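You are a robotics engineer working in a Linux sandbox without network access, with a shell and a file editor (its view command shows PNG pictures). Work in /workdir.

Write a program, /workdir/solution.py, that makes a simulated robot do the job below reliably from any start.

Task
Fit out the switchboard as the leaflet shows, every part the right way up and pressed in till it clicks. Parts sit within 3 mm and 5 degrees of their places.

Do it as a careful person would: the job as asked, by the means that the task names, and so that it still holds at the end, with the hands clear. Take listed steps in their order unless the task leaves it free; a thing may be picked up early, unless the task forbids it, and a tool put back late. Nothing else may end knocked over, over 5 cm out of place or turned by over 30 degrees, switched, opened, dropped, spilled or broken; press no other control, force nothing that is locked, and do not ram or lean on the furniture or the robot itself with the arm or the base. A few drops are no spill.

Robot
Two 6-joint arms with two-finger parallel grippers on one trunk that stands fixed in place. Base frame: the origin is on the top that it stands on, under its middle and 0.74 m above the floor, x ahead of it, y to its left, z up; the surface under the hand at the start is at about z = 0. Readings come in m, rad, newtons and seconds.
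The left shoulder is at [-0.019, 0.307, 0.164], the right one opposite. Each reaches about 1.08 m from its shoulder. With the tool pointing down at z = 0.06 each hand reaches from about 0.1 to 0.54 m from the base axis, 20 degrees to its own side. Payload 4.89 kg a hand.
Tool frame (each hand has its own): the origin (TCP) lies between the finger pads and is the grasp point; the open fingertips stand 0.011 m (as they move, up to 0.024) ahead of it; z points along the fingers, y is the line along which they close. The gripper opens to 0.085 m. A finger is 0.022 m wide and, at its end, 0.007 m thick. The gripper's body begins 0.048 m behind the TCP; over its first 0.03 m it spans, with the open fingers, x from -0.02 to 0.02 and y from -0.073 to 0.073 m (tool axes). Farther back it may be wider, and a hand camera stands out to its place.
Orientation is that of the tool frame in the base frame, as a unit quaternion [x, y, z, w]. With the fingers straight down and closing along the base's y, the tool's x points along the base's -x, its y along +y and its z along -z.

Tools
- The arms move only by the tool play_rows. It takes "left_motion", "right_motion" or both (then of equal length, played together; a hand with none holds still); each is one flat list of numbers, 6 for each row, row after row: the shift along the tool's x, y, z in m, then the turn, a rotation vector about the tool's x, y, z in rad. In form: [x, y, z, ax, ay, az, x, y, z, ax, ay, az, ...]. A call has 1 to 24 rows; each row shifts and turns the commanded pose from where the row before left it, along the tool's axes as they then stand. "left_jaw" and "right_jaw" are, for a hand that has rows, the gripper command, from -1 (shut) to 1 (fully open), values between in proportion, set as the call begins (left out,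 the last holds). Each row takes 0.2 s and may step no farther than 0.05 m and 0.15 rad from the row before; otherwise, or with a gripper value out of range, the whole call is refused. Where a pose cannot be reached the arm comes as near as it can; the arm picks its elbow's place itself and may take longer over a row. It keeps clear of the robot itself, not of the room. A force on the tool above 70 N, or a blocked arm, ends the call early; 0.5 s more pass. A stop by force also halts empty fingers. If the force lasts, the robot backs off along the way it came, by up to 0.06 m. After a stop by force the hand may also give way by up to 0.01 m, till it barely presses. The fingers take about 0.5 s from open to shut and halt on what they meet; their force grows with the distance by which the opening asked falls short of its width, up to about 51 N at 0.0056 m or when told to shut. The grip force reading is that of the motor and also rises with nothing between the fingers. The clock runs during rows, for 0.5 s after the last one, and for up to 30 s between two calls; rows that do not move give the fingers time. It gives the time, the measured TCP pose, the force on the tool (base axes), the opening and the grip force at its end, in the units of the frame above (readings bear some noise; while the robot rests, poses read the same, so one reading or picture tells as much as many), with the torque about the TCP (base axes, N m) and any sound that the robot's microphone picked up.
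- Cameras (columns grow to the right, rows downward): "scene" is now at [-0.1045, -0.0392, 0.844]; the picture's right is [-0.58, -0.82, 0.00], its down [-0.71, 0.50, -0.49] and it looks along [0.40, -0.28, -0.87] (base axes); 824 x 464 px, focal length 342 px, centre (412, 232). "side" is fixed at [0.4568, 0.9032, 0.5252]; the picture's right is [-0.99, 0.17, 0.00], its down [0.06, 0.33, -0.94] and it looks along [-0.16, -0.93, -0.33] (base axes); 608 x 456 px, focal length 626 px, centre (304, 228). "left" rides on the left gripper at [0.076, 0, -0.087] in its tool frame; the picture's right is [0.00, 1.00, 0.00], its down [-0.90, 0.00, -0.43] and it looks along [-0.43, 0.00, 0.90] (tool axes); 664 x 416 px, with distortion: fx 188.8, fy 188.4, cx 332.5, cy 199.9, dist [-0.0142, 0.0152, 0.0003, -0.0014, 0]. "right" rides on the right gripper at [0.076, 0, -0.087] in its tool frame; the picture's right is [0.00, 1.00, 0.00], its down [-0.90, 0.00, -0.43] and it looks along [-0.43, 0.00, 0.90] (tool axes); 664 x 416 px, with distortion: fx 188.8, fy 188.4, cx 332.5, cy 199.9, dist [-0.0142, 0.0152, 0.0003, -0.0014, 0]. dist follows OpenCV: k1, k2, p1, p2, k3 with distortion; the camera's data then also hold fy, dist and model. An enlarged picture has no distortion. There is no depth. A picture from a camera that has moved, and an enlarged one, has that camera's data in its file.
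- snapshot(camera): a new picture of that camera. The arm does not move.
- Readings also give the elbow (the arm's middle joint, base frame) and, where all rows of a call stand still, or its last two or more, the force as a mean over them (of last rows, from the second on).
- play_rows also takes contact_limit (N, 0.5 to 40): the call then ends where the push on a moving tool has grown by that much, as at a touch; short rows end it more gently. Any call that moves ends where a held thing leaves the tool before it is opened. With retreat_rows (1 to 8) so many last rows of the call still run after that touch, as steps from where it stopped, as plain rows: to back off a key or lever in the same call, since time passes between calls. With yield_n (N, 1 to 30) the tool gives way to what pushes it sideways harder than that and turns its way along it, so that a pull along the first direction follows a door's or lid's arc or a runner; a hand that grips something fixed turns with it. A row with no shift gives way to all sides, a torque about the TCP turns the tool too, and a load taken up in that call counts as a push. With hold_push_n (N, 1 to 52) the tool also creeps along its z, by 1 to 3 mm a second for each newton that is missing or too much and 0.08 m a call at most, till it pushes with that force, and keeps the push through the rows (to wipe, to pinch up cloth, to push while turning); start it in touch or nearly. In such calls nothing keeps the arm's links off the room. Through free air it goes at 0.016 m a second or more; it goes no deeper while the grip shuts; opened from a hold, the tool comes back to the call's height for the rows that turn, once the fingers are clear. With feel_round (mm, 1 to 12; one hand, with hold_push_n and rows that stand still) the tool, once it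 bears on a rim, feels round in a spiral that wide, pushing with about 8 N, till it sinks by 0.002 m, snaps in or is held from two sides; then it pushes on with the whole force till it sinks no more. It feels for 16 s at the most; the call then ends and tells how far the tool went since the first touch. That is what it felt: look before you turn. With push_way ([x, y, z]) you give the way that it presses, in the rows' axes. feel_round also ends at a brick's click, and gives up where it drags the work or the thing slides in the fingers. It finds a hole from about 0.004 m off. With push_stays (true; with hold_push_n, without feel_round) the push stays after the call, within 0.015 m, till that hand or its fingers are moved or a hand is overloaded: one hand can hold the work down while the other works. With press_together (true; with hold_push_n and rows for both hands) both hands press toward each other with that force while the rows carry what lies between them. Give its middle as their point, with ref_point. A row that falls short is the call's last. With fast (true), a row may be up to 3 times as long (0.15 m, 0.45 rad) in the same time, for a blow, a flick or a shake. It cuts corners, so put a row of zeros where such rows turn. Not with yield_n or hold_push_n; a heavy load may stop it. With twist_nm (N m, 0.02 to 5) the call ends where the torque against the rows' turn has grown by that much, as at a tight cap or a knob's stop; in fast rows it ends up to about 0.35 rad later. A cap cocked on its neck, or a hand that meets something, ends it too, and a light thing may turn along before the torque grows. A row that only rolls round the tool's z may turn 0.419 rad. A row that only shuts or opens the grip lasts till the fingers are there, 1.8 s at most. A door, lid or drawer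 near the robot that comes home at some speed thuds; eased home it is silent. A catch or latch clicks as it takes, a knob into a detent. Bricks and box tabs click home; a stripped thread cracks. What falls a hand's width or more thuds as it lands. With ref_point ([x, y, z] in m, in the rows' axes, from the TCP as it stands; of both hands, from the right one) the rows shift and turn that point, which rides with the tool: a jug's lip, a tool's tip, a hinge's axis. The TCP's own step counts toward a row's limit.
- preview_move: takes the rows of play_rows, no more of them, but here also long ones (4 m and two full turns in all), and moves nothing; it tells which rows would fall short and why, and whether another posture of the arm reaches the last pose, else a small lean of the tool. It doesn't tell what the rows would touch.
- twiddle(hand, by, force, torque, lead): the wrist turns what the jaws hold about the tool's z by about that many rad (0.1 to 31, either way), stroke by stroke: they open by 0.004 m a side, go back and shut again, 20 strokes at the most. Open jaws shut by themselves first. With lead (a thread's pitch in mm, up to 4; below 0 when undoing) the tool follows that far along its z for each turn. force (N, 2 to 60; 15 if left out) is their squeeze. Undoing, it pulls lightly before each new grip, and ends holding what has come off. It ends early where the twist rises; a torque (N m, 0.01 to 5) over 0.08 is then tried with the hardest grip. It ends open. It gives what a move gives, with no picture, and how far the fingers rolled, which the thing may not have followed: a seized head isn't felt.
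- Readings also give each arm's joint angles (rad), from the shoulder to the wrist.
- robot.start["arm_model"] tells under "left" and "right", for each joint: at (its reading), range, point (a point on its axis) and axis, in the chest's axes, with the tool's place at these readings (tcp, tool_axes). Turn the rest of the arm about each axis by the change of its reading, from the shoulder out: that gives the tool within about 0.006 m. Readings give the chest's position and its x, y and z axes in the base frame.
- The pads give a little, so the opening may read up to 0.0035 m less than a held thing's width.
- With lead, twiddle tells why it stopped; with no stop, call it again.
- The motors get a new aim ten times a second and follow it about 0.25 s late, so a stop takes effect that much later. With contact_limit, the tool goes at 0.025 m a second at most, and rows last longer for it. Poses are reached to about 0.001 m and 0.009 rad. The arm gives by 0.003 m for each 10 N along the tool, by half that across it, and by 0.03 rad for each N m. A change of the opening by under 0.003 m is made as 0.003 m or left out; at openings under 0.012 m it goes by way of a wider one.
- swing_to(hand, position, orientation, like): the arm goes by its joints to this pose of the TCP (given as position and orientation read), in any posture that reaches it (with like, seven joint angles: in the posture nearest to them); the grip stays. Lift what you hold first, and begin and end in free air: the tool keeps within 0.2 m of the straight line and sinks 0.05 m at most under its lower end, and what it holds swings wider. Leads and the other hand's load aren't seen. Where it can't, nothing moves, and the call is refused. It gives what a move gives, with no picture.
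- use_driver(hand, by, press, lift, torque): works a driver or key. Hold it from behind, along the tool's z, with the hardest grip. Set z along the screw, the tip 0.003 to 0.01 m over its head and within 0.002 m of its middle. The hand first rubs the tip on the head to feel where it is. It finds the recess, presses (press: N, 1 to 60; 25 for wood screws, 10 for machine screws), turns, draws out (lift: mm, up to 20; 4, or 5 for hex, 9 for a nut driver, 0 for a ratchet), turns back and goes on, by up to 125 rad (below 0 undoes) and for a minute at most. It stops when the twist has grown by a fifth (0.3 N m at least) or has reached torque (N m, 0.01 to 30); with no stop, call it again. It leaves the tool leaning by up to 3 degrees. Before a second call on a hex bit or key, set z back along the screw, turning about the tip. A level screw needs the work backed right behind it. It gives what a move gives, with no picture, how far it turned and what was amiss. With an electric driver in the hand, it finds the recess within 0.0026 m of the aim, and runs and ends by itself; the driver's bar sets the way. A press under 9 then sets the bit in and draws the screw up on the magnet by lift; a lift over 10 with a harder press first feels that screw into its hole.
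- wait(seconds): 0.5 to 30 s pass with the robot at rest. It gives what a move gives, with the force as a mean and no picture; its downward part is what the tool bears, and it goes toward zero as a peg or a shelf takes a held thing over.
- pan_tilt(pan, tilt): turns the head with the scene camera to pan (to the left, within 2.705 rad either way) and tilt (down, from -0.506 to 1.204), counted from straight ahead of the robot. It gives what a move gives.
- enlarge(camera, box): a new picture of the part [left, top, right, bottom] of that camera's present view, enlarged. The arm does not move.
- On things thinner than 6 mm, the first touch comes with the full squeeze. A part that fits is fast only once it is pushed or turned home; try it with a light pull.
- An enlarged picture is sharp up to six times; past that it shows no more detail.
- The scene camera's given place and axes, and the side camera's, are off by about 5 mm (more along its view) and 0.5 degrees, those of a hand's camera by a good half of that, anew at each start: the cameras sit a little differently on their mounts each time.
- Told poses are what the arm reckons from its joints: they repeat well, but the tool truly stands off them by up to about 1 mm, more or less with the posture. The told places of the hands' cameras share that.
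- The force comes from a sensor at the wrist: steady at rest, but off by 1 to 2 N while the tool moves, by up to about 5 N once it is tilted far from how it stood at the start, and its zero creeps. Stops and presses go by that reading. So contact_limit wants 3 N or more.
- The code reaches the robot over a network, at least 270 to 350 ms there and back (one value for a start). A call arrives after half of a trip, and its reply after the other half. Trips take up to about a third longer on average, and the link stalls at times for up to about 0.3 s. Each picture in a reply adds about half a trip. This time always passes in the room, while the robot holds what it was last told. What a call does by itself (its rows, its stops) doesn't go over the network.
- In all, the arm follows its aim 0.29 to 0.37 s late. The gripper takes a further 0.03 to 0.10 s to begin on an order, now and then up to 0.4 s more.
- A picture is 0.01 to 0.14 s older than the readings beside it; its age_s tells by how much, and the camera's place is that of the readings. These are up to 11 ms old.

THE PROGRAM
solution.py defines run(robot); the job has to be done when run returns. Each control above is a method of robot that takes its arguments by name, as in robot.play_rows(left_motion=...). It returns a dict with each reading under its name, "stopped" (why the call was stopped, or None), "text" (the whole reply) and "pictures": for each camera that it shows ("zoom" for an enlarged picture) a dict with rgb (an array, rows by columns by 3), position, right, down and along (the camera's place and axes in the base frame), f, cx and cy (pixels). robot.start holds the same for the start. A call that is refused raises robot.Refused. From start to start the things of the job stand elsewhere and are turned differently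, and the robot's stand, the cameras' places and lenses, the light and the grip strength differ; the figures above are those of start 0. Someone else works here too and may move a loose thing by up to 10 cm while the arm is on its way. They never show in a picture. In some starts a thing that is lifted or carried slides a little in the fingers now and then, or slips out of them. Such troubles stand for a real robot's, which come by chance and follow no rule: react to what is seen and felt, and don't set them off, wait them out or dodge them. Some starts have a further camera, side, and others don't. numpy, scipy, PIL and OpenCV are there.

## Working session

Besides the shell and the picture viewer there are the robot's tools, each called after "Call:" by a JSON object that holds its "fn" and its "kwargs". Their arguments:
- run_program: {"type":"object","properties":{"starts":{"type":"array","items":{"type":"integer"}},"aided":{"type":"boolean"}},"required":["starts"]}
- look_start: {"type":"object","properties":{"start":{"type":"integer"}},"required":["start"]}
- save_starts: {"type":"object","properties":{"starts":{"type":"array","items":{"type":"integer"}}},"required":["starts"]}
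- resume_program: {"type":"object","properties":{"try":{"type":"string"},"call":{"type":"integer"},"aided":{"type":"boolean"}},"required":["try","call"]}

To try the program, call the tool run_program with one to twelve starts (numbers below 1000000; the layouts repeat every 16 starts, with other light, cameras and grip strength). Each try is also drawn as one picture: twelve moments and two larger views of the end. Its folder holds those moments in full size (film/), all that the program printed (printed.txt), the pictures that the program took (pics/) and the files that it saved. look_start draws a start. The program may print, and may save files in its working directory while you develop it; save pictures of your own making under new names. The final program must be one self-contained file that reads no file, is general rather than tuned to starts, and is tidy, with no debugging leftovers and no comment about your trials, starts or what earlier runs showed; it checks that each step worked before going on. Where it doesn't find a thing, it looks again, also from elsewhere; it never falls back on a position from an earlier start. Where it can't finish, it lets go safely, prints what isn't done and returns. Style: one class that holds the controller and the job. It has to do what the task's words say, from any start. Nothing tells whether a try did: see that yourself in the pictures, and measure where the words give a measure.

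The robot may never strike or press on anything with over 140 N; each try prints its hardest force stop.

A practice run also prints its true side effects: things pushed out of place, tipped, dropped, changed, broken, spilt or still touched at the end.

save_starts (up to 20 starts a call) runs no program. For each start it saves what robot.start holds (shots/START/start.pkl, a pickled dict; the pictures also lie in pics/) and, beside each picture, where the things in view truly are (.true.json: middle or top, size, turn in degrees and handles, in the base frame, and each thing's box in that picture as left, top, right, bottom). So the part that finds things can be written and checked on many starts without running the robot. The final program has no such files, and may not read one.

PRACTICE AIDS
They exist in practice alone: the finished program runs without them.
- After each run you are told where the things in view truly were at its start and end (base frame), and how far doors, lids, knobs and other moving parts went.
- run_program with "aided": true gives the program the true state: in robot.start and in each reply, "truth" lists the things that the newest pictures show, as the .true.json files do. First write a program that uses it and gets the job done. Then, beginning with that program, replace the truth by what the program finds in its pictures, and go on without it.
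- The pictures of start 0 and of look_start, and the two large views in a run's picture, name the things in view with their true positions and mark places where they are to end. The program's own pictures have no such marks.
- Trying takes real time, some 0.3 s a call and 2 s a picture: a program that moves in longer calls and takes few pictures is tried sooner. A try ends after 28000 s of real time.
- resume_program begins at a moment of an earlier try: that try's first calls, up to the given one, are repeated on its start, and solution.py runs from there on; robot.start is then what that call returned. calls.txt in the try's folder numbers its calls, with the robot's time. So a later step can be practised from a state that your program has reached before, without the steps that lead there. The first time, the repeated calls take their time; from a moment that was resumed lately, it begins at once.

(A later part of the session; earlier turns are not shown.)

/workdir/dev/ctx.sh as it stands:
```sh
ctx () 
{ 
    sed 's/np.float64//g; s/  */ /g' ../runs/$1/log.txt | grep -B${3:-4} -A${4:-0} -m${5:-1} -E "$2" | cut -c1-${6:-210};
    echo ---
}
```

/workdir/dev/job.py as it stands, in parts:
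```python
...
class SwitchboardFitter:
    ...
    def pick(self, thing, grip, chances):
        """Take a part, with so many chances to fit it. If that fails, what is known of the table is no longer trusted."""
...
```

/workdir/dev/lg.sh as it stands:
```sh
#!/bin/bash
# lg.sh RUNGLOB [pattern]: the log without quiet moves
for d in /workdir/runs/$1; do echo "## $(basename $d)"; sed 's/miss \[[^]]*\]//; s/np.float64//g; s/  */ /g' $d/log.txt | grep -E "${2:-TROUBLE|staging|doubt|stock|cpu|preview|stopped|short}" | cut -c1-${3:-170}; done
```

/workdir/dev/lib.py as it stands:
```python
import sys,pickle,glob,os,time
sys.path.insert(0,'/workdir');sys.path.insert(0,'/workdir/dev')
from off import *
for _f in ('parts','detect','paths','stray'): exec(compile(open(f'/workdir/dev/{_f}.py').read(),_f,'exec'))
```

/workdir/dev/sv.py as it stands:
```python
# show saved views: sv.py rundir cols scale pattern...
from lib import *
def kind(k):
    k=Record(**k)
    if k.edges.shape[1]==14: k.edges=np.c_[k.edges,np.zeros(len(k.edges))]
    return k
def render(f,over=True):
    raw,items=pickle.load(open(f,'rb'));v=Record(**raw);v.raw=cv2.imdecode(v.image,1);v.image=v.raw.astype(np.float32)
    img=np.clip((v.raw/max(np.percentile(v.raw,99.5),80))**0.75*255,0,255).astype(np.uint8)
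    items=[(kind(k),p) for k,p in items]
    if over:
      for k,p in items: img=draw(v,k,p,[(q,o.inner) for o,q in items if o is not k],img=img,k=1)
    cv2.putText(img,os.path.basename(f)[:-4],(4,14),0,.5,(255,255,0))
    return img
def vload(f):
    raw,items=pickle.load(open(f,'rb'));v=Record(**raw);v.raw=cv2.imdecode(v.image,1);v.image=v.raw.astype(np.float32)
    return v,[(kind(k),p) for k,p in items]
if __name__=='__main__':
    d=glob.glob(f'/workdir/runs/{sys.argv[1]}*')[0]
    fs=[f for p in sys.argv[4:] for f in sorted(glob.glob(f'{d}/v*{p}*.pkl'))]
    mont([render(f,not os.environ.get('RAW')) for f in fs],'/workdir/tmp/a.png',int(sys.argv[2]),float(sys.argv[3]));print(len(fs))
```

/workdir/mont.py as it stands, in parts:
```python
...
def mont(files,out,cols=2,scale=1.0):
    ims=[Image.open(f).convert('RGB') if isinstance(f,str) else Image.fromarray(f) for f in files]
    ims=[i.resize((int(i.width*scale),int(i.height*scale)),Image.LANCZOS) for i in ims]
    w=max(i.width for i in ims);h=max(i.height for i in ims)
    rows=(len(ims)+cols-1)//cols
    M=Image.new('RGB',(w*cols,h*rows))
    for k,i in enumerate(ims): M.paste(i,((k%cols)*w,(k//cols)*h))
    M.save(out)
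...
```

Call:
{"fn": "run_program", "kwargs": {"starts": [0,1,5,7,10,14], "aided": true}}

```text
start 0: the program ran to its end; ended at 2312 s after 1508 calls; force stops 0; side effects: none; picture: runs/031_start0/film.png
truly, at the start (base frame, m): grid frame middle [0.339, -0.131, 0.007], turned -87.0 degrees; pilot lamp module middle [0.121, -0.626, 0.016], turned -66.0 degrees; rocker switch module middle [0.213, -0.243, 0.017], turned -90.0 degrees; rocker switch module middle [0.221, -0.738, 0.017], turned -107.0 degrees; rocker switch module middle [0.141, -0.127, 0.017], turned -95.0 degrees; bell push module middle [0.139, -0.085, 0.017], turned -80.0 degrees; fan regulator module middle [0.121, -0.007, 0.02], turned -86.0 degrees; dimmer module middle [0.167, 0.064, 0.02], turned -90.0 degrees; power switch module middle [0.202, -0.82, 0.017], turned -76.0 degrees; socket module middle [0.141, -0.744, 0.015], turned -120.0 degrees; rocker switch module middle [0.197, -0.628, 0.017], turned -63.0 degrees; rocker switch module middle [0.205, -0.089, 0.017], turned -114.0 degrees; charging port module middle [0.138, -0.194, 0.015], turned -74.0 degrees; power switch module middle [0.188, -0.684, 0.017], turned -95.0 degrees; socket module middle [0.283, -0.899, 0.015], turned -123.0 degrees; cover plate middle [0.344, -0.688, 0.006], turned -91.0 degrees
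truly, at the end (base frame, m): grid frame middle [0.273, -0.4, 0.051], turned -90.0 degrees; pilot lamp module middle [0.303, -0.311, 0.052], turned -89.0 degrees; rocker switch module middle [0.303, -0.378, 0.053], turned -89.0 degrees; rocker switch module middle [0.243, -0.4, 0.053], turned -89.0 degrees; rocker switch module middle [0.303, -0.333, 0.053], turned -90.0 degrees; bell push module middle [0.303, -0.4, 0.053], turned -90.0 degrees; fan regulator module middle [0.303, -0.433, 0.056], turned -90.0 degrees; dimmer module middle [0.303, -0.478, 0.056], turned -90.0 degrees; power switch module middle [0.243, -0.311, 0.053], turned -90.0 degrees; socket module middle [0.243, -0.344, 0.051], turned -90.0 degrees; rocker switch module middle [0.243, -0.378, 0.053], turned -90.0 degrees; rocker switch module middle [0.303, -0.355, 0.053], turned -91.0 degrees; charging port module middle [0.243, -0.422, 0.051], turned -90.0 degrees; power switch module middle [0.243, -0.445, 0.053], turned -90.0 degrees; socket module middle [0.243, -0.478, 0.051], turned -90.0 degrees; cover plate middle [0.273, -0.4, 0.058], turned -90.0 degrees
rocker switch: dropped on purpose.
rocker switch: the hand fell short.
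rocker switch: dropped on purpose.
rocker switch: the hand fell short.
charging port: dropped on purpose.
charging port: the hand fell short.
charging port: the hand fell short.
charging port: the hand fell short.
charging port: the hand fell short.
blue knob: dropped on purpose.
blue knob: it no longer lies where it was seen.
blue knob: it no longer lies where it was seen.
blue knob: it no longer lies where it was seen.
blue knob: it no longer lies where it was seen.
blue knob: it no longer lies where it was seen.
blue knob: it no longer lies where it was seen.
blue knob: it no longer lies where it was seen.
blue knob: it no longer lies where it was seen.
blue knob: it no longer lies where it was seen.
blue knob: it no longer lies where it was seen.
blue knob: it no longer lies where it was seen.

start 1: the program ran to its end; ended at 1365 s after 951 calls; force stops 0; side effects: none; picture: runs/031_start1/film.png
truly, at the start (base frame, m): grid frame middle [0.328, -0.124, 0.007], turned -93.0 degrees; pilot lamp module middle [0.11, -0.586, 0.016], turned -99.0 degrees; rocker switch module middle [0.205, -0.233, 0.017], turned -103.0 degrees; rocker switch module middle [0.114, -0.695, 0.017], turned -97.0 degrees; rocker switch module middle [0.12, -0.11, 0.017], turned -115.0 degrees; bell push module middle [0.141, -0.03, 0.017], turned -90.0 degrees; fan regulator module middle [0.091, 0.028, 0.02], turned -86.0 degrees; dimmer module middle [0.229, 0.058, 0.02], turned -87.0 degrees; power switch module middle [0.293, -0.838, 0.017], turned -74.0 degrees; socket module middle [0.085, -0.806, 0.015], turned -123.0 degrees; rocker switch module middle [0.175, -0.585, 0.017], turned -76.0 degrees; rocker switch module middle [0.196, -0.143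, 0.017], turned -81.0 degrees; charging port module middle [0.134, -0.209, 0.015], turned -60.0 degrees; power switch module middle [0.183, -0.693, 0.017], turned -88.0 degrees; socket module middle [0.197, -0.859, 0.015], turned -113.0 degrees; cover plate middle [0.346, -0.672, 0.006], turned -89.0 degrees
truly, at the end (base frame, m): grid frame middle [0.273, -0.4, 0.051], turned -90.0 degrees; pilot lamp module middle [0.303, -0.311, 0.052], turned -90.0 degrees; rocker switch module middle [0.243, -0.378, 0.053], turned -90.0 degrees; rocker switch module middle [0.303, -0.333, 0.053], turned -90.0 degrees; rocker switch module middle [0.303, -0.378, 0.053], turned -90.0 degrees; bell push module middle [0.303, -0.4, 0.053], turned -90.0 degrees; fan regulator module middle [0.303, -0.434, 0.056], turned -90.0 degrees; dimmer module middle [0.303, -0.478, 0.056], turned -90.0 degrees; power switch module middle [0.243, -0.311, 0.053], turned -90.0 degrees; socket module middle [0.243, -0.344, 0.051], turned -90.0 degrees; rocker switch module middle [0.243, -0.4, 0.053], turned -90.0 degrees; rocker switch module middle [0.303, -0.356, 0.053], turned -90.0 degrees; charging port module middle [0.243, -0.422, 0.051], turned -91.0 degrees; power switch module middle [0.409, -0.529, 0.016], turned -86.0 degrees; socket module middle [0.197, -0.859, 0.015], turned -113.0 degrees; cover plate middle [0.346, -0.672, 0.006], turned -89.0 degrees
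fan regulator: the hand fell short.
fan regulator: dropped on purpose.
charging port: dropped on purpose.
power switch: dropped on purpose.
power switch: the fingers did not close on it.
power switch: the fingers did not close on it.
power switch: the fingers did not close on it.
power switch: the fingers did not close on it.
power switch: the fingers did not close on it.
power switch: the fingers did not close on it.
power switch: the fingers did not close on it.
power switch: the fingers did not close on it.
power switch: the fingers did not close on it.
power switch: the fingers did not close on it.
power switch: the fingers did not close on it.

start 5: the program ran to its end; ended at 1673 s after 1065 calls; force stops 0; side effects: none; picture: runs/031_start5/film.png
truly, at the start (base frame, m): grid frame middle [0.342, -0.123, 0.007], turned -83.0 degrees; pilot lamp module middle [0.149, -0.649, 0.016], turned -95.0 degrees; rocker switch module middle [0.165, -0.332, 0.017], turned -84.0 degrees; rocker switch module middle [0.118, -0.756, 0.017], turned -98.0 degrees; rocker switch module middle [0.082, -0.12, 0.017], turned -61.0 degrees; bell push module middle [0.18, -0.003, 0.017], turned -90.0 degrees; fan regulator module middle [0.141, 0.066, 0.02], turned -111.0 degrees; dimmer module middle [0.279, 0.05, 0.02], turned -90.0 degrees; power switch module middle [0.193, -0.792, 0.017], turned -109.0 degrees; socket module middle [0.215, -0.904, 0.015], turned -75.0 degrees; rocker switch module middle [0.088, -0.557, 0.017], turned -56.0 degrees; rocker switch module middle [0.16, -0.14, 0.017], turned -104.0 degrees; charging port module middle [0.132, -0.209, 0.015], turned -113.0 degrees; power switch module middle [0.203, -0.725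, 0.017], turned -107.0 degrees; socket module middle [0.294, -0.898, 0.015], turned -92.0 degrees; cover plate middle [0.349, -0.679, 0.006], turned -82.0 degrees
truly, at the end (base frame, m): grid frame middle [0.273, -0.4, 0.051], turned -90.0 degrees; pilot lamp module middle [0.303, -0.311, 0.052], turned -90.0 degrees; rocker switch module middle [0.243, -0.378, 0.053], turned -91.0 degrees; rocker switch module middle [0.303, -0.333, 0.053], turned -90.0 degrees; rocker switch module middle [0.303, -0.378, 0.053], turned -90.0 degrees; bell push module middle [0.303, -0.4, 0.053], turned -90.0 degrees; fan regulator module middle [0.303, -0.433, 0.056], turned -90.0 degrees; dimmer module middle [0.303, -0.478, 0.056], turned -90.0 degrees; power switch module middle [0.241, -0.482, 0.065], turned -90.0 degrees; socket module middle [0.243, -0.344, 0.051], turned -90.0 degrees; rocker switch module middle [0.243, -0.4, 0.053], turned -91.0 degrees; rocker switch module middle [0.303, -0.355, 0.053], turned -90.0 degrees; charging port module middle [0.243, -0.422, 0.051], turned -90.0 degrees; power switch module middle [0.243, -0.311, 0.053], turned -91.0 degrees; socket module middle [0.294, -0.898, 0.015], turned -92.0 degrees; cover plate middle [0.349, -0.679, 0.006], turned -82.0 degrees
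fan regulator: it no longer lies where it was seen.
rocker switch: dropped on purpose.
rocker switch: the hand fell short.
rocker switch: the hand fell short.
power switch: dropped on purpose.
power switch: the fingers did not close on it.
power switch: the fingers did not close on it.
power switch: the fingers did not close on it.
power switch: the fingers did not close on it.
power switch: the fingers did not close on it.
power switch: the fingers did not close on it.
power switch: the fingers did not close on it.
power switch: the fingers did not close on it.
power switch: the fingers did not close on it.
power switch: the fingers did not close on it.
power switch: the fingers did not close on it.

start 7: the program ran to its end; ended at 2246 s after 1293 calls; force stops 0; side effects: none; picture: runs/031_start7/film.png
truly, at the start (base frame, m): grid frame middle [0.357, -0.164, 0.007], turned -77.0 degrees; pilot lamp module middle [0.119, -0.636, 0.016], turned -95.0 degrees; rocker switch module middle [0.209, -0.228, 0.017], turned -119.0 degrees; rocker switch module middle [0.148, -0.777, 0.017], turned -107.0 degrees; rocker switch module middle [0.144, -0.166, 0.017], turned -97.0 degrees; bell push module middle [0.194, -0.063, 0.017], turned -87.0 degrees; fan regulator module middle [0.096, -0.042, 0.02], turned -57.0 degrees; dimmer module middle [0.198, -0.004, 0.02], turned -81.0 degrees; power switch module middle [0.156, -0.862, 0.017], turned -110.0 degrees; socket module middle [0.163, -0.919, 0.015], turned -91.0 degrees; rocker switch module middle [0.099, -0.54, 0.017], turned -80.0 degrees; rocker switch module middle [0.188, -0.118, 0.017], turned -85.0 degrees; charging port module middle [0.121, -0.222, 0.015], turned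 -110.0 degrees; power switch module middle [0.24, -0.723, 0.017], turned -67.0 degrees; socket module middle [0.275, -0.955, 0.015], turned -64.0 degrees; cover plate middle [0.368, -0.736, 0.006], turned -86.0 degrees
truly, at the end (base frame, m): grid frame middle [0.273, -0.45, 0.051], turned -90.0 degrees; pilot lamp module middle [0.303, -0.361, 0.052], turned -90.0 degrees; rocker switch module middle [0.444, -0.262, 0.011], turned 71.0 degrees; rocker switch module middle [0.303, -0.428, 0.053], turned -91.0 degrees; rocker switch module middle [0.303, -0.405, 0.053], turned -90.0 degrees; bell push module middle [0.303, -0.45, 0.053], turned -90.0 degrees; fan regulator module middle [0.303, -0.484, 0.056], turned -90.0 degrees; dimmer module middle [0.303, -0.528, 0.056], turned -90.0 degrees; power switch module middle [0.243, -0.361, 0.053], turned -90.0 degrees; socket module middle [0.243, -0.394, 0.051], turned -90.0 degrees; rocker switch module middle [0.243, -0.428, 0.053], turned -90.0 degrees; rocker switch module middle [0.303, -0.383, 0.053], turned -90.0 degrees; charging port module middle [0.121, -0.222, 0.015], turned -110.0 degrees; power switch module middle [0.24, -0.723, 0.017], turned -67.0 degrees; socket module middle [0.275, -0.955, 0.015], turned -64.0 degrees; cover plate middle [0.368, -0.736, 0.006], turned -86.0 degrees
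bell push: dropped on purpose.
bell push: the hand fell short.
bell push: the hand fell short.
bell push: the hand fell short.
white socket: dropped on purpose.
rocker switch: dropped on purpose.
rocker switch: it lies out of reach.
rocker switch: the hand fell short.
rocker switch: it lies out of reach.
rocker switch: it lies out of reach.
rocker switch: the hand fell short.
rocker switch: the hand fell short.
rocker switch: the hand fell short.
rocker switch: it lies out of reach.
rocker switch: the hand fell short.
rocker switch: the hand fell short.
rocker switch: the hand fell short.
rocker switch: the hand fell short.
rocker switch: the hand fell short.
rocker switch: the hand fell short.

start 10: the program ran to its end; ended at 2584 s after 1410 calls; force stops 0; side effects: none; picture: runs/031_start10/film.png
truly, at the start (base frame, m): grid frame middle [0.344, -0.114, 0.007], turned -90.0 degrees; pilot lamp module middle [0.13, -0.59, 0.016], turned -92.0 degrees; rocker switch module middle [0.21, -0.186, 0.017], turned -71.0 degrees; rocker switch module middle [0.106, -0.669, 0.017], turned -93.0 degrees; rocker switch module middle [0.147, -0.126, 0.017], turned -76.0 degrees; bell push module middle [0.202, 0.003, 0.017], turned -111.0 degrees; fan regulator module middle [0.099, -0.021, 0.02], turned -69.0 degrees; dimmer module middle [0.19, 0.092, 0.02], turned -102.0 degrees; power switch module middle [0.108, -0.795, 0.017], turned -114.0 degrees; socket module middle [0.195, -0.853, 0.015], turned -113.0 degrees; rocker switch module middle [0.226, -0.596, 0.017], turned -119.0 degrees; rocker switch module middle [0.218, -0.1, 0.017], turned -78.0 degrees; charging port module middle [0.145, -0.258, 0.015], turned -112.0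 degrees; power switch module middle [0.18, -0.675, 0.017], turned -125.0 degrees; socket module middle [0.296, -0.855, 0.015], turned -89.0 degrees; cover plate middle [0.343, -0.685, 0.006], turned -90.0 degrees
truly, at the end (base frame, m): grid frame middle [0.273, -0.4, 0.051], turned -90.0 degrees; pilot lamp module middle [0.303, -0.311, 0.052], turned -90.0 degrees; rocker switch module middle [0.303, -0.378, 0.053], turned -90.0 degrees; rocker switch module middle [0.183, -0.562, 0.011], turned 177.0 degrees; rocker switch module middle [0.303, -0.355, 0.053], turned -90.0 degrees; bell push module middle [0.303, -0.4, 0.053], turned -90.0 degrees; fan regulator module middle [0.303, -0.433, 0.056], turned -90.0 degrees; dimmer module middle [0.303, -0.478, 0.056], turned -90.0 degrees; power switch module middle [0.243, -0.311, 0.053], turned -90.0 degrees; socket module middle [0.243, -0.344, 0.051], turned -90.0 degrees; rocker switch module middle [0.243, -0.378, 0.053], turned -90.0 degrees; rocker switch module middle [0.303, -0.333, 0.053], turned -90.0 degrees; charging port module middle [0.145, -0.258, 0.015], turned -112.0 degrees; power switch module middle [0.18, -0.675, 0.017], turned -125.0 degrees; socket module middle [0.296, -0.855, 0.015], turned -89.0 degrees; cover plate middle [0.343, -0.685, 0.006], turned -90.0 degrees
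power switch: dropped on purpose.
white socket: dropped on purpose.
white socket: the hand fell short.
rocker switch: dropped on purpose.
rocker switch: the hand fell short.
rocker switch: the hand fell short.
rocker switch: the hand fell short.
rocker switch: it lies out of reach.
rocker switch: it lies out of reach.
rocker switch: the hand fell short.
rocker switch: the hand fell short.
rocker switch: it lies out of reach.
rocker switch: it lies out of reach.
rocker switch: it lies out of reach.
rocker switch: it lies out of reach.
rocker switch: the hand fell short.
rocker switch: the hand fell short.

start 14: the program ran to its end; ended at 1671 s after 1040 calls; force stops 0; side effects: none; picture: runs/031_start14/film.png
truly, at the start (base frame, m): grid frame middle [0.339, -0.159, 0.007], turned -88.0 degrees; pilot lamp module middle [0.108, -0.559, 0.016], turned -106.0 degrees; rocker switch module middle [0.206, -0.285, 0.017], turned -65.0 degrees; rocker switch module middle [0.108, -0.718, 0.017], turned -91.0 degrees; rocker switch module middle [0.211, -0.155, 0.017], turned -103.0 degrees; bell push module middle [0.164, -0.065, 0.017], turned -77.0 degrees; fan regulator module middle [0.083, -0.11, 0.02], turned -89.0 degrees; dimmer module middle [0.281, 0.038, 0.02], turned -110.0 degrees; power switch module middle [0.205, -0.807, 0.017], turned -75.0 degrees; socket module middle [0.1, -0.78, 0.015], turned -116.0 degrees; rocker switch module middle [0.136, -0.619, 0.017], turned -106.0 degrees; rocker switch module middle [0.158, -0.108, 0.017], turned -92.0 degrees; charging port module middle [0.219, -0.206, 0.015], turned -107.0 degrees; power switch module middle [0.205, -0.708, 0.017], turned -66.0 degrees; socket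 module middle [0.197, -0.901, 0.015], turned -123.0 degrees; cover plate middle [0.343, -0.735, 0.006], turned -90.0 degrees
truly, at the end (base frame, m): grid frame middle [0.273, -0.45, 0.051], turned -90.0 degrees; pilot lamp module middle [0.303, -0.361, 0.052], turned -90.0 degrees; rocker switch module middle [0.267, -0.194, 0.011], turned -129.0 degrees; rocker switch module middle [0.303, -0.405, 0.053], turned -90.0 degrees; bell push module middle [0.303, -0.45, 0.053], turned -90.0 degrees; fan regulator module middle [0.303, -0.483, 0.056], turned -90.0 degrees; dimmer module middle [0.303, -0.528, 0.056], turned -90.0 degrees; power switch module middle [0.243, -0.361, 0.053], turned -90.0 degrees; socket module middle [0.243, -0.394, 0.051], turned -90.0 degrees; rocker switch module middle [0.303, -0.428, 0.053], turned -90.0 degrees; rocker switch module middle [0.384, -0.202, 0.011], turned -88.0 degrees; charging port module middle [0.195, -0.175, 0.015], turned -59.0 degrees; power switch module middle [0.205, -0.708, 0.017], turned -66.0 degrees; socket module middle [0.197, -0.901, 0.015], turned -123.0 degrees; cover plate middle [0.343, -0.735, 0.006], turned -90.0 degrees; fan knob middle [0.365, 0.041, 0.008], turned -99.0 degrees
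rocker switch: dropped on purpose.
rocker switch: it is not at its seat.
rocker switch: the hand fell short.
bell push: it no longer lies where it was seen.
dimmer: dropped on purpose.
rocker switch: dropped on purpose.
rocker switch: the hand fell short.
rocker switch: the hand fell short.
rocker switch: the hand fell short.
rocker switch: it lies out of reach.
rocker switch: it lies out of reach.
rocker switch: the hand fell short.
rocker switch: the hand fell short.
rocker switch: the hand fell short.
rocker switch: the hand fell short.
rocker switch: the hand fell short.
rocker switch: the hand fell short.
While withdrawing: the hand fell short.
```

```bash
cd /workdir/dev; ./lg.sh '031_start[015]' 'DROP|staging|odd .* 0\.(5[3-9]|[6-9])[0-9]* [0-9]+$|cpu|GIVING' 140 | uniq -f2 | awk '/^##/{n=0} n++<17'
```

```text
## 031_start0
[130 202] DROP rocker switch [ 314.51 -508.96 82.17]
[428 693] DROP rocker switch [ 197.46 -628.1 88.33]
[483 790] odd [ 325. -530. 15.] 0.41 rocker switch [ 332.53 -533.72 24.37] [-0.04 -0.88 -0.47] 0.63 255
[485 790] staging [ 343.56 -183.55 11.28] [-0. -1. -0.]
[655 1082] odd [ 340. -210. 15.] 0.34 rocker switch [ 343.97 -183.18 9.52] [-0. -1. 0.05] 0.85 400
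[657 1082] staging [ 343.73 -100.45 0.4 ] [-0. -0. 1.]
[734 1203] DROP charging port [ 252.92 -240.19 88.44]
[945 1541] odd [ 215. -210. 15.] 0.37 charging port [ 218.64 -211.48 10.08] [-0.92 0.39 0.01] 0.79 351
[947 1541] staging [ 343.73 -100.45 0.4 ] [-0. -0. 1.]
[1117 1804] DROP blue knob [409.05 87.3 88.08]
[1506 2308] GIVING UP the blue knob would not go in
[1508 2312] cpu 359.95 fitted 16
## 031_start1
[277 414] DROP fan regulator [125.36 -48.09 82.16]
[490 746] DROP charging port [ 133.93 -208.69 88.04]
[551 830] DROP power switch [ 315.59 -486. 88.06]
[949 1361] GIVING UP the power switch would not go in
[951 1364] cpu 95.74 fitted 13
## 031_start5
[361 596] staging [ 343.33 -199.9 0.61] [0. 0. 1.]
[385 641] DROP rocker switch [ 301.17 -272.6 88.08]
[430 710] staging [ 303.33 -199.77 0.61] [0. 0. 1.]
[563 948] odd [ 315. -120. 15.] 0.34 rocker switch [ 301.09 -141.48 10.51] [0.79 0.62 0.04] 0.84 394
[565 948] staging [ 383.66 -100.03 0.61] [0. 0. 1.]
[656 1103] DROP power switch [ 280.42 -464.4 88.11]
[1063 1669] GIVING UP the power switch would not go in
[1065 1673] cpu 147.12 fitted 13
```

```bash
cd /workdir/dev; ./lg.sh '031_start7' 'DROP|staging|odd .* 0\.(5[3-9]|[6-9])[0-9]* [0-9]+$|cpu|GIVING' 140 | head -12;  ./lg.sh '031_start1[04]' 'DROP|staging|odd .* 0\.(5[3-9]|[6-9])[0-9]* [0-9]+$|cpu|GIVING' 140 | awk '/^##/{n=0} n++<14'
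```

```text
## 031_start7
[189 306] DROP bell push [ 278.05 -258.21 82.1 ]
[306 522] odd [ 180. -255. 15.] 0.46 bell push [ 172.03 -234.08 33.81] [ 0.03 -0.17 -0.99] 0.86 427
[308 522] staging [ 314.8 -238.49 11.04] [-0.71 -0.71 -0. ]
[356 626] odd [ 305. -270. 15.] 0.4 bell push [ 313.99 -241.03 8.92] [-0.69 -0.72 0.06] 0.86 407
[358 626] staging [ 383.15 -216.7 11.04] [ 0. 1. -0.]
[454 829] odd [ 380. -190. 15.] 0.39 bell push [ 383.78 -217.23 9.29] [0. 1. 0.05] 0.84 360
[456 829] staging [ 303.16 -200.16 0.16] [-0. 0. 1.]
[611 1089] DROP white socket [ 164.21 -918.53 88.39]
[660 1184] odd [ 135. -900. 15.] 0.37 white socket [ 124.58 -924.96 18.96] [-0.3 0.93 0.18] 0.78 252
[662 1184] staging [ 303.13 -250.16 0.16] [-0. 0. 1.]
[728 1297] DROP rocker switch [ 318.33 -362.04 88.29]
## 031_start10
[269 436] DROP power switch [ 108.3 -795.38 88.13]
[311 512] odd [ 35. -765. 15.] 0.47 power switch [ 9.14 -760.35 9.64] [ 0.94 -0.34 0.04] 0.89 375
[313 512] staging [ 303.34 -200.14 0.38] [0. 0. 1.]
[377 626] DROP white socket [ 317.27 -505.17 88.07]
[455 798] odd [ 325. -660. 15.] 0.35 white socket [ 310.79 -638.01 35.7 ] [ 0.3 0.01 -0.95] 0.64 356
[457 798] staging [ 303.37 -185.14 22.45] [-0. -1. 0.]
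[594 1071] odd [ 315. -210. 15.] 0.34 white socket [ 305.88 -187.84 19.34] [-0.03 -0.99 0.15] 0.65 245
[596 1071] staging [ 303.56 -100.14 0.38] [0. 0. 1.]
[662 1185] DROP rocker switch [ 184.06 -638.93 88.23]
[886 1579] odd [ 195. -570. 15.] 0.35 rocker switch [ 200.19 -562.69 9.87] [-1. 0.06 0.04] 0.69 250
[948 1701] odd [ 195. -545. 15.] 0.38 rocker switch [ 200.18 -562.68 9.94] [-1. 0.06 0.04] 0.71 276
[1116 2019] odd [ 195. -540. 15.] 0.37 rocker switch [ 200.11 -562.64 9.93] [-1. 0.06 0.04] 0.7 296
[1174 2137] odd [ 195. -570. 15.] 0.36 rocker switch [ 200.2 -562.74 10.22] [-1. 0.06 0.03] 0.67 237
## 031_start14
[135 205] DROP rocker switch [ 327.42 -379.31 82.02]
[297 466] odd [ 390. -280. 15.] 0.35 rocker switch [ 396.4 -290.24 32.4 ] [ 0.01 0.07 -1. ] 0.85 407
[363 567] DROP dimmer [ 290.87 -209.82 88.07]
[493 751] DROP rocker switch [ 244.74 -302.22 88.19]
[585 902] odd [ 390. -275. 15.] 0.36 rocker switch [ 396.21 -290.11 33.08] [ 0.01 0.07 -1. ] 0.87 418
[621 971] odd [ 265. -200. 15.] 0.34 rocker switch [ 277.33 -180.65 9.47] [-0.63 -0.77 0.06] 0.8 381
[623 971] staging [ 382.29 -183.11 11.26] [ 0. -1. 0.]
[760 1209] odd [ 375. -205. 15.] 0.34 rocker switch [ 382.99 -184.87 9.98] [ 0.03 -1. 0.05] 0.81 355
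[769 1230] odd [ 270. -205. 15.] 0.34 rocker switch [ 276.97 -181.14 8.89] [-0.63 -0.77 0.11] 0.71 329
[853 1399] odd [ 380. -220. 15.] 0.31 rocker switch [ 382.8 -184.89 9.74] [ 0.03 -1. 0.06] 0.82 387
[871 1438] odd [ 275. -205. 15.] 0.29 rocker switch [ 277.07 -180.4 8.82] [-0.64 -0.77 0.05] 0.77 339
[1031 1666] GIVING UP the rocker switch would not go in
[1040 1671] cpu 375.98 fitted 10
```

```bash
cd /workdir/dev; . ./ctx.sh; sed 's/np.float64//g; s/  */ /g' ../runs/031_start1/log.txt | awk -F'[][ ]' '$2>551' | grep -E 'found power|stock|grip|pick|TROUBLE|open 0.0[0-4]' | head -8 | cut -c1-170; echo; sed 's/np.float64//g; s/  */ /g' ../runs/031_start5/log.txt | awk -F'[][ ]' '$2>656' | grep -E 'found power|stock|grip|pick|TROUBLE|open 0.0[0-4]' | head -8 | cut -c1-170; echo;  sed 's/np.float64//g; s/  */ /g' ../runs/031_start0/log.txt | awk -F'[][ ]' '$2>1117' | grep -E 'found blue|stock|grip|pick|TROUBLE' | head -12 | cut -c1-170; ls ../runs/031_start1 | grep pick | tail -2;  ls ../runs/031_start5 | grep pick | tail -2; ls ../runs/031_start0 | grep pick | tail -2
```

```text
[553 834] TROUBLE dropped on purpose
[555 837] play 1 {'right_jaw': -0.5294117647058824} miss [-1.14 0.14 -0.13 1.82 1.74 2.9 ] F [0.2, -0.2, -0.7] open 0.02 
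[556 838] play 2 {} miss [-0.81 0.24 -0.55 1.82 -0.24 2.9 ] F [0.2, -0.3, -0.4] open 0.02 
[587 879] play 2 {'right_jaw': -0.39364705882352946} miss [ 0.66 -0.13 -0.71 -3.75 3.7 5.83] F [0.0, -0.4, -0.4] open 0.0255 
[588 881] play 1 {'contact_limit': 6} miss [ 0.59 0.07 -0.1 -3.75 3.7 5.83] F [-0.1, -0.1, -0.3] open 0.0255 
[589 882] TROUBLE the fingers did not close on it
[591 885] play 1 {'right_jaw': -0.5294117647058824} miss [ 0.69 0.07 -0.08 -3.76 1.72 5.83] F [0.0, -0.2, -0.6] open 0.02 
[592 886] play 1 {} miss [ 0.61 -0.13 -0.53 -1.79 -0.27 6.11] F [0.2, -0.2, -1.0] open 0.02 

[658 1108] TROUBLE dropped on purpose
[660 1110] play 1 {'right_jaw': -0.5294117647058824} miss [-0.16 -0.68 0.42 1.6 -0.37 2.13] F [1.1, -1.1, -0.3] open 0.0202 
[661 1112] play 2 {} miss [-0.29 -0.78 0.16 3.58 -2.35 2.41] F [0.9, -1.5, -0.6] open 0.0202 
[692 1155] play 2 {'right_jaw': -0.39364705882352946} miss [-0.32 -0.53 -1.06 5.2 1.7 -2.74] F [2.1, 0.1, 3.5] open 0.0256 
[693 1156] play 1 {'contact_limit': 6} miss [ 4.81 -0.53 -19.66 5.19 -2.26 -2.75] F [2.6, 0.0, 2.9] open 0.0256 stopped in row 1 (right hand): the force on the tool chang
[694 1158] play 1 {} miss [ 0.73 -0.2 0.73 5.19 -2.26 -2.75] F [1.0, -1.2, -0.1] open 0.0256 
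[695 1159] TROUBLE the fingers did not close on it
[697 1162] play 1 {'right_jaw': -0.5294117647058824} miss [ 0.63 -0.1 0.7 5.19 -2.26 -2.75] F [1.0, -1.1, 0.1] open 0.0202 

[1119 1807] TROUBLE dropped on purpose
[1134 1825] stock 3 ['blue knob']
[1149 1846] found blue knob [384.18 80.87 0. ] -90 0.25
[1149 1846] stock 4 []
[1151 1846] grip (315, 0, (0.0), (0.0))
[1154 1855] pick blue knob [ 1.08 1.88 -0.38 -0. 0. 0. ] 0.31 [0.31]
[1154 1855] TROUBLE it no longer lies where it was seen
[1169 1871] stock 3 ['blue knob']
[1184 1891] found blue knob [384.03 80.49 0. ] -90 0.29
[1184 1891] stock 4 []
[1186 1891] grip (0, 0, (0.0), (0.0))
[1190 1903] pick blue knob [-3.23 6.03 0.68 0. 0. 0. ] 0.32 [0.32]
v0512_088_pick.pkl
v0545_094_pick.pkl
v0623_117_pick.pkl
v0650_121_pick.pkl
v1471_332_pick.pkl
v1506_342_pick.pkl
```

```bash
cd /workdir/dev; for s in 1:551 5:656; do sed 's/np.float64//g; s/  */ /g' ../runs/031_start${s%:*}/log.txt | awk -F'[][ ]' -v n=${s#*:} '$2>n' | grep -E 'loose|pressed|TROUBLE' | head -7 | cut -c1-190; done; python3 - <<'E'
from sv import *
fs=[sorted(glob.glob('/workdir/runs/031_start1/v0[56]*loose.pkl')),sorted(glob.glob('/workdir/runs/031_start5/v0[67]*loose.pkl'))]
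f1=[f for f in fs[0] if int(os.path.basename(f)[1:5])>551][:2];f5=[f for f in fs[1] if int(os.path.basename(f)[1:5])>656][:2]
mont([render(f) for f in f1+f5+sorted(glob.glob('/workdir/runs/031_start0/v11*pick.pkl'))[-2:]],'/workdir/tmp/a.png',3,0.7)
E
```

```text
[553 834] TROUBLE dropped on purpose
[559 840] loose [-0.18 0.39 9.05 0.23 -2.68 -1.7 ] [0.59 0.64 0.66 0.72 0.66 0.62 0.49 0.44] 0.81
[567 854] pressed -3.07 [0.2, -0.2, -0.3] False
[572 858] loose [-0.08 0.15 9.16 -5.93 -9.16 -3.34] [0.59 0.59 0.68 0.69 0.72 0.66 0.51 0.45] 0.81
[580 873] pressed -2.24 [-0.1, -0.3, -0.5] False
[585 877] loose [-0.09 0.4 8.64 -4.36 -7.16 -6.18] [0.6 0.67 0.73 0.74 0.71 0.61 0.58 0.47] 0.83
[589 882] TROUBLE the fingers did not close on it
[658 1108] TROUBLE dropped on purpose
[664 1114] loose [-0.08 1.09 8.79 -4.78 -1.15 3.02] [0.52 0.5 0.57 0.56 0.58 0.48 0.41 0.44] 0.67
[672 1128] pressed -2.9 [0.5, -1.3, 0.1] False
[677 1133] loose [-0.23 -0.01 8.37 -5.11 4.46 -1.57] [0.53 0.49 0.63 0.62 0.6 0.56 0.39 0.35] 0.72
[685 1147] pressed -3.67 [0.7, -1.4, 0.3] False
[690 1152] loose [-0.25 -0.01 8.67 -4.7 3.7 -2.22] [0.49 0.49 0.62 0.63 0.63 0.52 0.39 0.36] 0.72
[695 1159] TROUBLE the fingers did not close on it
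```

View /workdir/tmp/a.png

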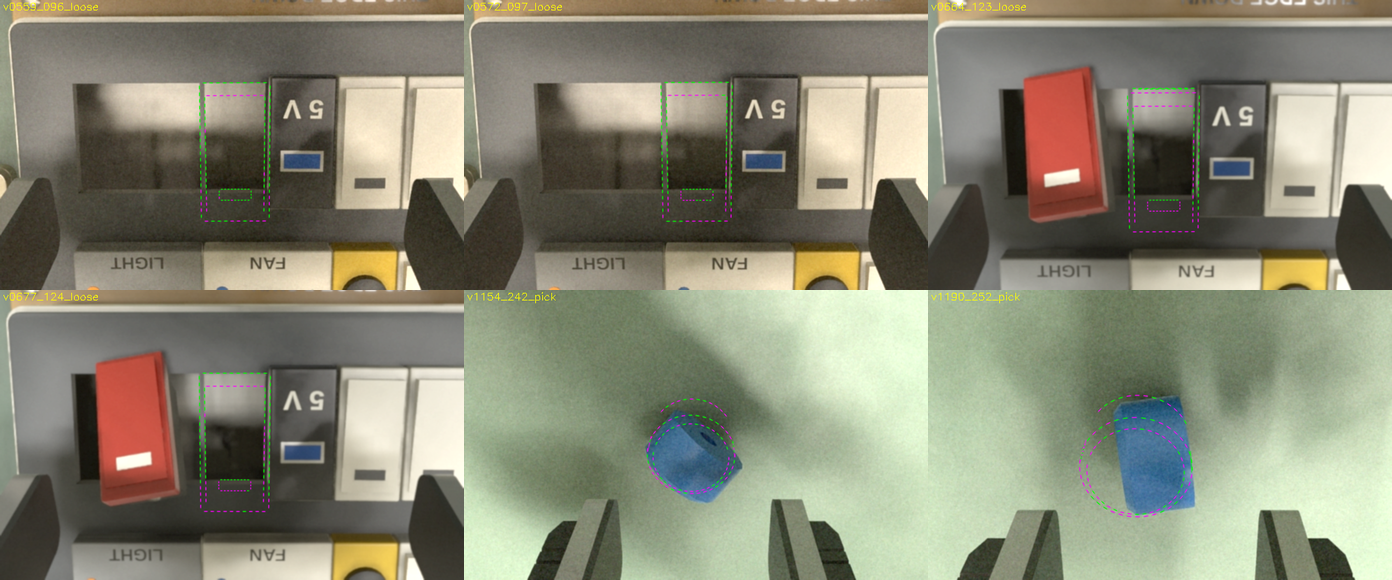

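```bash
cd /workdir/dev; python3 - <<'E'
import glob,re,collections
import numpy as np
L=collections.defaultdict(list)
for d in sorted(glob.glob('/workdir/runs/029*')+glob.glob('/workdir/runs/03[01]*')):
    name=None
    for l in open(d+'/log.txt'):
        m=re.search(r'== \d+ (.*)',l)
        if m: name=m[1]
        m=re.search(r'loose \[(.*?)\] \[(.*?)\] ([\d.]+)',l)
        if m:
            sup=np.array(m[2].split(),float);L[name].append((round(2*(float(m[3])-sup.max()),2),round(sup.max(),2)))
for k,v in L.items(): print(k,len(v),'lowest likeness',sorted(v)[:8],'lowest support',sorted(x[1] for x in v)[:4])
E
for s in 0 7 10; do sed 's/np.float64//g; s/  */ /g' ../runs/031_start$s/log.txt | grep -B5 'TROUBLE the hand fell short' | grep -E 'preview|play' | head -4 | cut -c1-330; echo; done
```

```text
grid frame 18 lowest likeness [(np.float64(0.06), np.float64(0.81)), (np.float64(0.06), np.float64(0.81)), (np.float64(0.06), np.float64(0.83)), (np.float64(0.06), np.float64(0.84)), (np.float64(0.08), np.float64(0.8)), (np.float64(0.08), np.float64(0.8)), (np.float64(0.08), np.float64(0.81)), (np.float64(0.08), np.float64(0.82))] lowest support [np.float64(0.8), np.float64(0.8), np.float64(0.81), np.float64(0.81)]
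pilot lamp 18 lowest likeness [(np.float64(0.8), np.float64(0.94)), (np.float64(0.82), np.float64(0.96)), (np.float64(0.84), np.float64(0.98)), (np.float64(0.88), np.float64(0.74)), (np.float64(0.9), np.float64(0.74)), (np.float64(0.9), np.float64(0.75)), (np.float64(0.9), np.float64(0.98)), (np.float64(0.9), np.float64(0.98))] lowest support [np.float64(0.74), np.float64(0.74), np.float64(0.75), np.float64(0.82)]
rocker switch 70 lowest likeness [(np.float64(0.16), np.float64(0.43)), (np.float64(0.24), np.float64(0.93)), (np.float64(0.34), np.float64(0.93)), (np.float64(0.46), np.float64(0.76)), (np.float64(0.46), np.float64(0.9)), (np.float64(0.48), np.float64(0.95)), (np.float64(0.5), np.float64(0.92)), (np.float64(0.64), np.float64(0.9))] lowest support [np.float64(0.43), np.float64(0.62), np.float64(0.62), np.float64(0.63)]
bell push 15 lowest likeness [(np.float64(0.76), np.float64(0.9)), (np.float64(0.78), np.float64(0.78)), (np.float64(0.78), np.float64(0.81)), (np.float64(0.78), np.float64(0.83)), (np.float64(0.78), np.float64(0.84)), (np.float64(0.78), np.float64(0.84)), (np.float64(0.8), np.float64(0.82)), (np.float64(0.8), np.float64(0.82))] lowest support [np.float64(0.53), np.float64(0.78), np.float64(0.81), np.float64(0.82)]
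fan regulator 14 lowest likeness [(np.float64(0.66), np.float64(0.78)), (np.float64(0.66), np.float64(0.99)), (np.float64(0.68), np.float64(0.68)), (np.float64(0.68), np.float64(0.96)), (np.float64(0.68), np.float64(0.96)), (np.float64(0.68), np.float64(0.96)), (np.float64(0.68), np.float64(0.98)), (np.float64(0.68), np.float64(0.99))] lowest support [np.float64(0.68), np.float64(0.78), np.float64(0.95), np.float64(0.96)]
dimmer 14 lowest likeness [(np.float64(0.58), np.float64(0.9)), (np.float64(0.6), np.float64(0.93)), (np.float64(0.62), np.float64(0.9)), (np.float64(0.64), np.float64(0.87)), (np.float64(0.64), np.float64(0.89)), (np.float64(0.66), np.float64(0.86)), (np.float64(0.66), np.float64(0.9)), (np.float64(0.7), np.float64(0.89))] lowest support [np.float64(0.76), np.float64(0.83), np.float64(0.86), np.float64(0.87)]
power switch 89 lowest likeness [(np.float64(0.16), np.float64(0.59)), (np.float64(0.16), np.float64(0.59)), (np.float64(0.16), np.float64(0.6)), (np.float64(0.16), np.float64(0.61)), (np.float64(0.16), np.float64(0.69)), (np.float64(0.16), np.float64(0.71)), (np.float64(0.16), np.float64(0.73)), (np.float64(0.18), np.float64(0.58))] lowest support [np.float64(0.58), np.float64(0.58), np.float64(0.59), np.float64(0.59)]
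white socket 14 lowest likeness [(np.float64(0.86), np.float64(0.98)), (np.float64(0.86), np.float64(0.98)), (np.float64(0.86), np.float64(1.0)), (np.float64(0.86), np.float64(1.0)), (np.float64(0.86), np.float64(1.0)), (np.float64(0.86), np.float64(1.0)), (np.float64(0.88), np.float64(0.69)), (np.float64(0.88), np.float64(1.0))] lowest support [np.float64(0.69), np.float64(0.69), np.float64(0.98), np.float64(0.98)]
charging port 11 lowest likeness [(np.float64(0.6), np.float64(0.74)), (np.float64(0.62), np.float64(0.79)), (np.float64(0.62), np.float64(0.83)), (np.float64(0.66), np.float64(0.74)), (np.float64(0.68), np.float64(0.72)), (np.float64(0.68), np.float64(0.79)), (np.float64(0.7), np.float64(0.95)), (np.float64(0.72), np.float64(0.78))] lowest support [np.float64(0.72), np.float64(0.74), np.float64(0.74), np.float64(0.78)]
grey socket 9 lowest likeness [(np.float64(0.9), np.float64(0.93)), (np.float64(0.9), np.float64(1.0)), (np.float64(0.92), np.float64(0.97)), (np.float64(0.92), np.float64(1.0)), (np.float64(0.92), np.float64(1.0)), (np.float64(0.92), np.float64(1.0)), (np.float64(0.94), np.float64(0.79)), (np.float64(0.94), np.float64(0.89))] lowest support [np.float64(0.79), np.float64(0.87), np.float64(0.89), np.float64(0.93)]
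cover plate 46 lowest likeness [(np.float64(0.22), np.float64(0.56)), (np.float64(0.28), np.float64(0.66)), (np.float64(0.28), np.float64(0.67)), (np.float64(0.3), np.float64(0.64)), (np.float64(0.3), np.float64(0.65)), (np.float64(0.3), np.float64(0.65)), (np.float64(0.3), np.float64(0.66)), (np.float64(0.3), np.float64(0.66))] lowest support [np.float64(0.56), np.float64(0.6), np.float64(0.61), np.float64(0.62)]
blue knob 6 lowest likeness [(np.float64(0.0), np.float64(0.81)), (np.float64(0.0), np.float64(0.81)), (np.float64(0.0), np.float64(0.82)), (np.float64(0.0), np.float64(0.83)), (np.float64(0.0), np.float64(0.83)), (np.float64(0.0), np.float64(0.92))] lowest support [np.float64(0.81), np.float64(0.81), np.float64(0.82), np.float64(0.83)]
orange knob 6 lowest likeness [(np.float64(0.0), np.float64(0.83)), (np.float64(0.0), np.float64(0.83)), (np.float64(0.0), np.float64(0.87)), (np.float64(0.0), np.float64(0.9)), (np.float64(0.0), np.float64(0.91)), (np.float64(0.0), np.float64(0.93))] lowest support [np.float64(0.83), np.float64(0.83), np.float64(0.87), np.float64(0.9)]
phone adaptor 6 lowest likeness [(np.float64(0.72), np.float64(0.96)), (np.float64(0.72), np.float64(0.96)), (np.float64(0.74), np.float64(0.96)), (np.float64(0.88), np.float64(0.94)), (np.float64(0.9), np.float64(0.89)), (np.float64(0.9), np.float64(0.93))] lowest support [np.float64(0.89), np.float64(0.93), np.float64(0.94), np.float64(0.96)]
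night light 14 lowest likeness [(np.float64(0.48), np.float64(0.86)), (np.float64(0.48), np.float64(0.87)), (np.float64(0.48), np.float64(0.92)), (np.float64(0.48), np.float64(0.94)), (np.float64(0.5), np.float64(0.79)), (np.float64(0.5), np.float64(0.81)), (np.float64(0.5), np.float64(0.82)), (np.float64(0.5), np.float64(0.87))] lowest support [np.float64(0.79), np.float64(0.81), np.float64(0.81), np.float64(0.82)]
[215 371] preview 0.02 4 right hand would fall short: row 3, 4 (row 3: the arm would meet the robot's body; short by 0.016 m and 0.087 rad; no clear posture reaches the last pose from here; it does with the tool turned by [0.192, 0.192, 0.0] rad about the base axes)
[216 371] preview 0.04 4 right hand would fall short: row 3, 4 (row 3: the arm would meet the robot's body; short by 0.016 m and 0.087 rad; no clear posture reaches the last pose from here; it does with the tool turned by [0.192, 0.192, 0.0] rad about the base axes)
[217 371] preview 0.07 4 right hand would fall short: row 3, 4 (row 3: the arm would meet the robot's body; short by 0.016 m and 0.087 rad; no clear posture reaches the last pose from here; it does with the tool turned by [0.192, 0.192, 0.0] rad about the base axes)
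[218 374] play 4 {'right_jaw': 1.0} miss [ -3.82 -35.23 -0.15 -28.32 5.66 195.39] F [1.7, -0.2, 0.4] open 0.0851 

[226 375] preview 0.02 5 right hand would fall short: row 1, 2, 3, 4, 5 (row 1: the arm would meet the other arm; short by 0.018 m and 0.0 rad; another posture of the arm reaches the last pose)
[227 375] preview 0.04 7 right hand would fall short: row 1, 2, 7 (row 1: the arm would meet the other arm; short by 0.037 m and 0.0 rad; another posture of the arm reaches the last pose)
[228 375] preview 0.07 9 right hand would fall short: row 1, 2, 3, 8, 9 (row 1: the arm would meet the other arm; short by 0.044 m and 0.0 rad; another posture of the arm reaches the last pose)
[229 377] play 9 {'right_jaw': 1.0} miss [107.12 102.19 -24.47 -2.83 -5.66 -16.97] F [0.3, 0.2, -1.1] open 0.0848 

[507 905] preview 0.02 4 right hand would fall short: row 3, 4 (row 3: the arm would meet the robot's body; short by 0.022 m and 0.122 rad; another posture of the arm reaches the last pose)
[508 905] preview 0.04 4 right hand would fall short: row 3, 4 (row 3: the arm would meet the robot's body; short by 0.022 m and 0.122 rad; another posture of the arm reaches the last pose)
[509 905] preview 0.07 4 right hand would fall short: row 3, 4 (row 3: the arm would meet the robot's body; short by 0.022 m and 0.122 rad; another posture of the arm reaches the last pose)
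[510 908] play 4 {'right_jaw': 1.0} miss [ -5.8 -45.43 -0.96 -34.02 2.84 238.16] F [0.5, 0.3, 0.1] open 0.0852 
```

```bash
cd /workdir/dev; ./lg.sh '031_start14' '==|stock|odd|staging|TROUBLE|grip|SAVED hunt' 150 | awk -F'[][ ]' '$2>134 && $2<345' | cut -c1-140; ./lg.sh '031_start14' '==|stock|odd|staging|TROUBLE|grip|SAVED hunt' 150 | awk -F'[][ ]' '$2>490 && $2<790' | grep -vE 'odd.* 0\.[0-4][0-9]* -?[0-9]+$' | cut -c1-140
```

```text
[137 208] TROUBLE dropped on purpose
[137 208] == 3 rocker switch
[143 213] TROUBLE it is not at its seat
[143 213] == 3 rocker switch
[158 229] stock 15 ['dimmer', 'rocker switch']
[173 254] stock 16 ['rocker switch']
[173 254] SAVED hunt0173
[181 281] TROUBLE the hand fell short
[181 281] == 3 rocker switch
[186 284] grip (0, -8, (3.115), (0.0))
[212 327] == 4 rocker switch
[214 327] grip (180, 16, (3.115), (0.0))
[240 368] == 5 bell push
[242 368] grip (0, 0, (3.115), (0.0))
[245 373] TROUBLE it no longer lies where it was seen
[245 373] == 5 bell push
[260 388] stock 13 ['dimmer', 'rocker switch']
[275 413] stock 14 ['rocker switch']
[275 413] SAVED hunt0275
[288 444] odd [ 0. -0. 15.] 0.43 rocker switch [-17.03 -3.04 -11.83] [-0.07 0.12 0.99] 0.46 88
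[297 466] odd [ 390. -280. 15.] 0.35 rocker switch [ 396.4 -290.24 32.4 ] [ 0.01 0.07 -1. ] 0.85 407
[299 466] grip (0, 0, (3.115), (0.0))
[324 509] == 6 fan regulator
[326 509] grip (180, 0, (0.0), (0.0))
[495 754] TROUBLE dropped on purpose
[495 754] == 10 rocker switch
[510 770] stock 8 ['rocker switch', 'rocker switch']
[525 793] stock 8 ['rocker switch', 'rocker switch']
[525 793] SAVED hunt0525
[533 813] TROUBLE the hand fell short
[533 813] == 10 rocker switch
[548 830] stock 8 ['rocker switch', 'rocker switch']
[563 854] stock 8 ['rocker switch', 'rocker switch']
[563 854] SAVED hunt0563
[585 902] odd [ 390. -275. 15.] 0.36 rocker switch [ 396.21 -290.11 33.08] [ 0.01 0.07 -1. ] 0.87 418
[621 971] odd [ 265. -200. 15.] 0.34 rocker switch [ 277.33 -180.65 9.47] [-0.63 -0.77 0.06] 0.8 381
[623 971] staging [ 382.29 -183.11 11.26] [ 0. -1. 0.]
[623 971] grip (0, 160, (0.0), (0.0), 0, 20)
[647 1014] stock 8 ['rocker switch', 'rocker switch']
[662 1038] stock 8 ['rocker switch', 'rocker switch']
[662 1038] SAVED hunt0662
[670 1057] TROUBLE the hand fell short
[670 1057] == 10 rocker switch
[685 1076] stock 7 ['rocker switch', 'rocker switch', 'night light']
[700 1100] stock 8 ['rocker switch', 'rocker switch']
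[700 1100] SAVED hunt0700
[708 1118] TROUBLE the hand fell short
[708 1118] == 10 rocker switch
[723 1137] stock 8 ['rocker switch', 'rocker switch']
[738 1161] stock 8 ['rocker switch', 'rocker switch']
[738 1161] SAVED hunt0738
[760 1209] odd [ 375. -205. 15.] 0.34 rocker switch [ 382.99 -184.87 9.98] [ 0.03 -1. 0.05] 0.81 355
[769 1230] odd [ 270. -205. 15.] 0.34 rocker switch [ 276.97 -181.14 8.89] [-0.63 -0.77 0.11] 0.71 329
[769 1230] TROUBLE it lies out of reach
[769 1230] == 10 rocker switch
[784 1255] stock 8 ['rocker switch', 'rocker switch']
```

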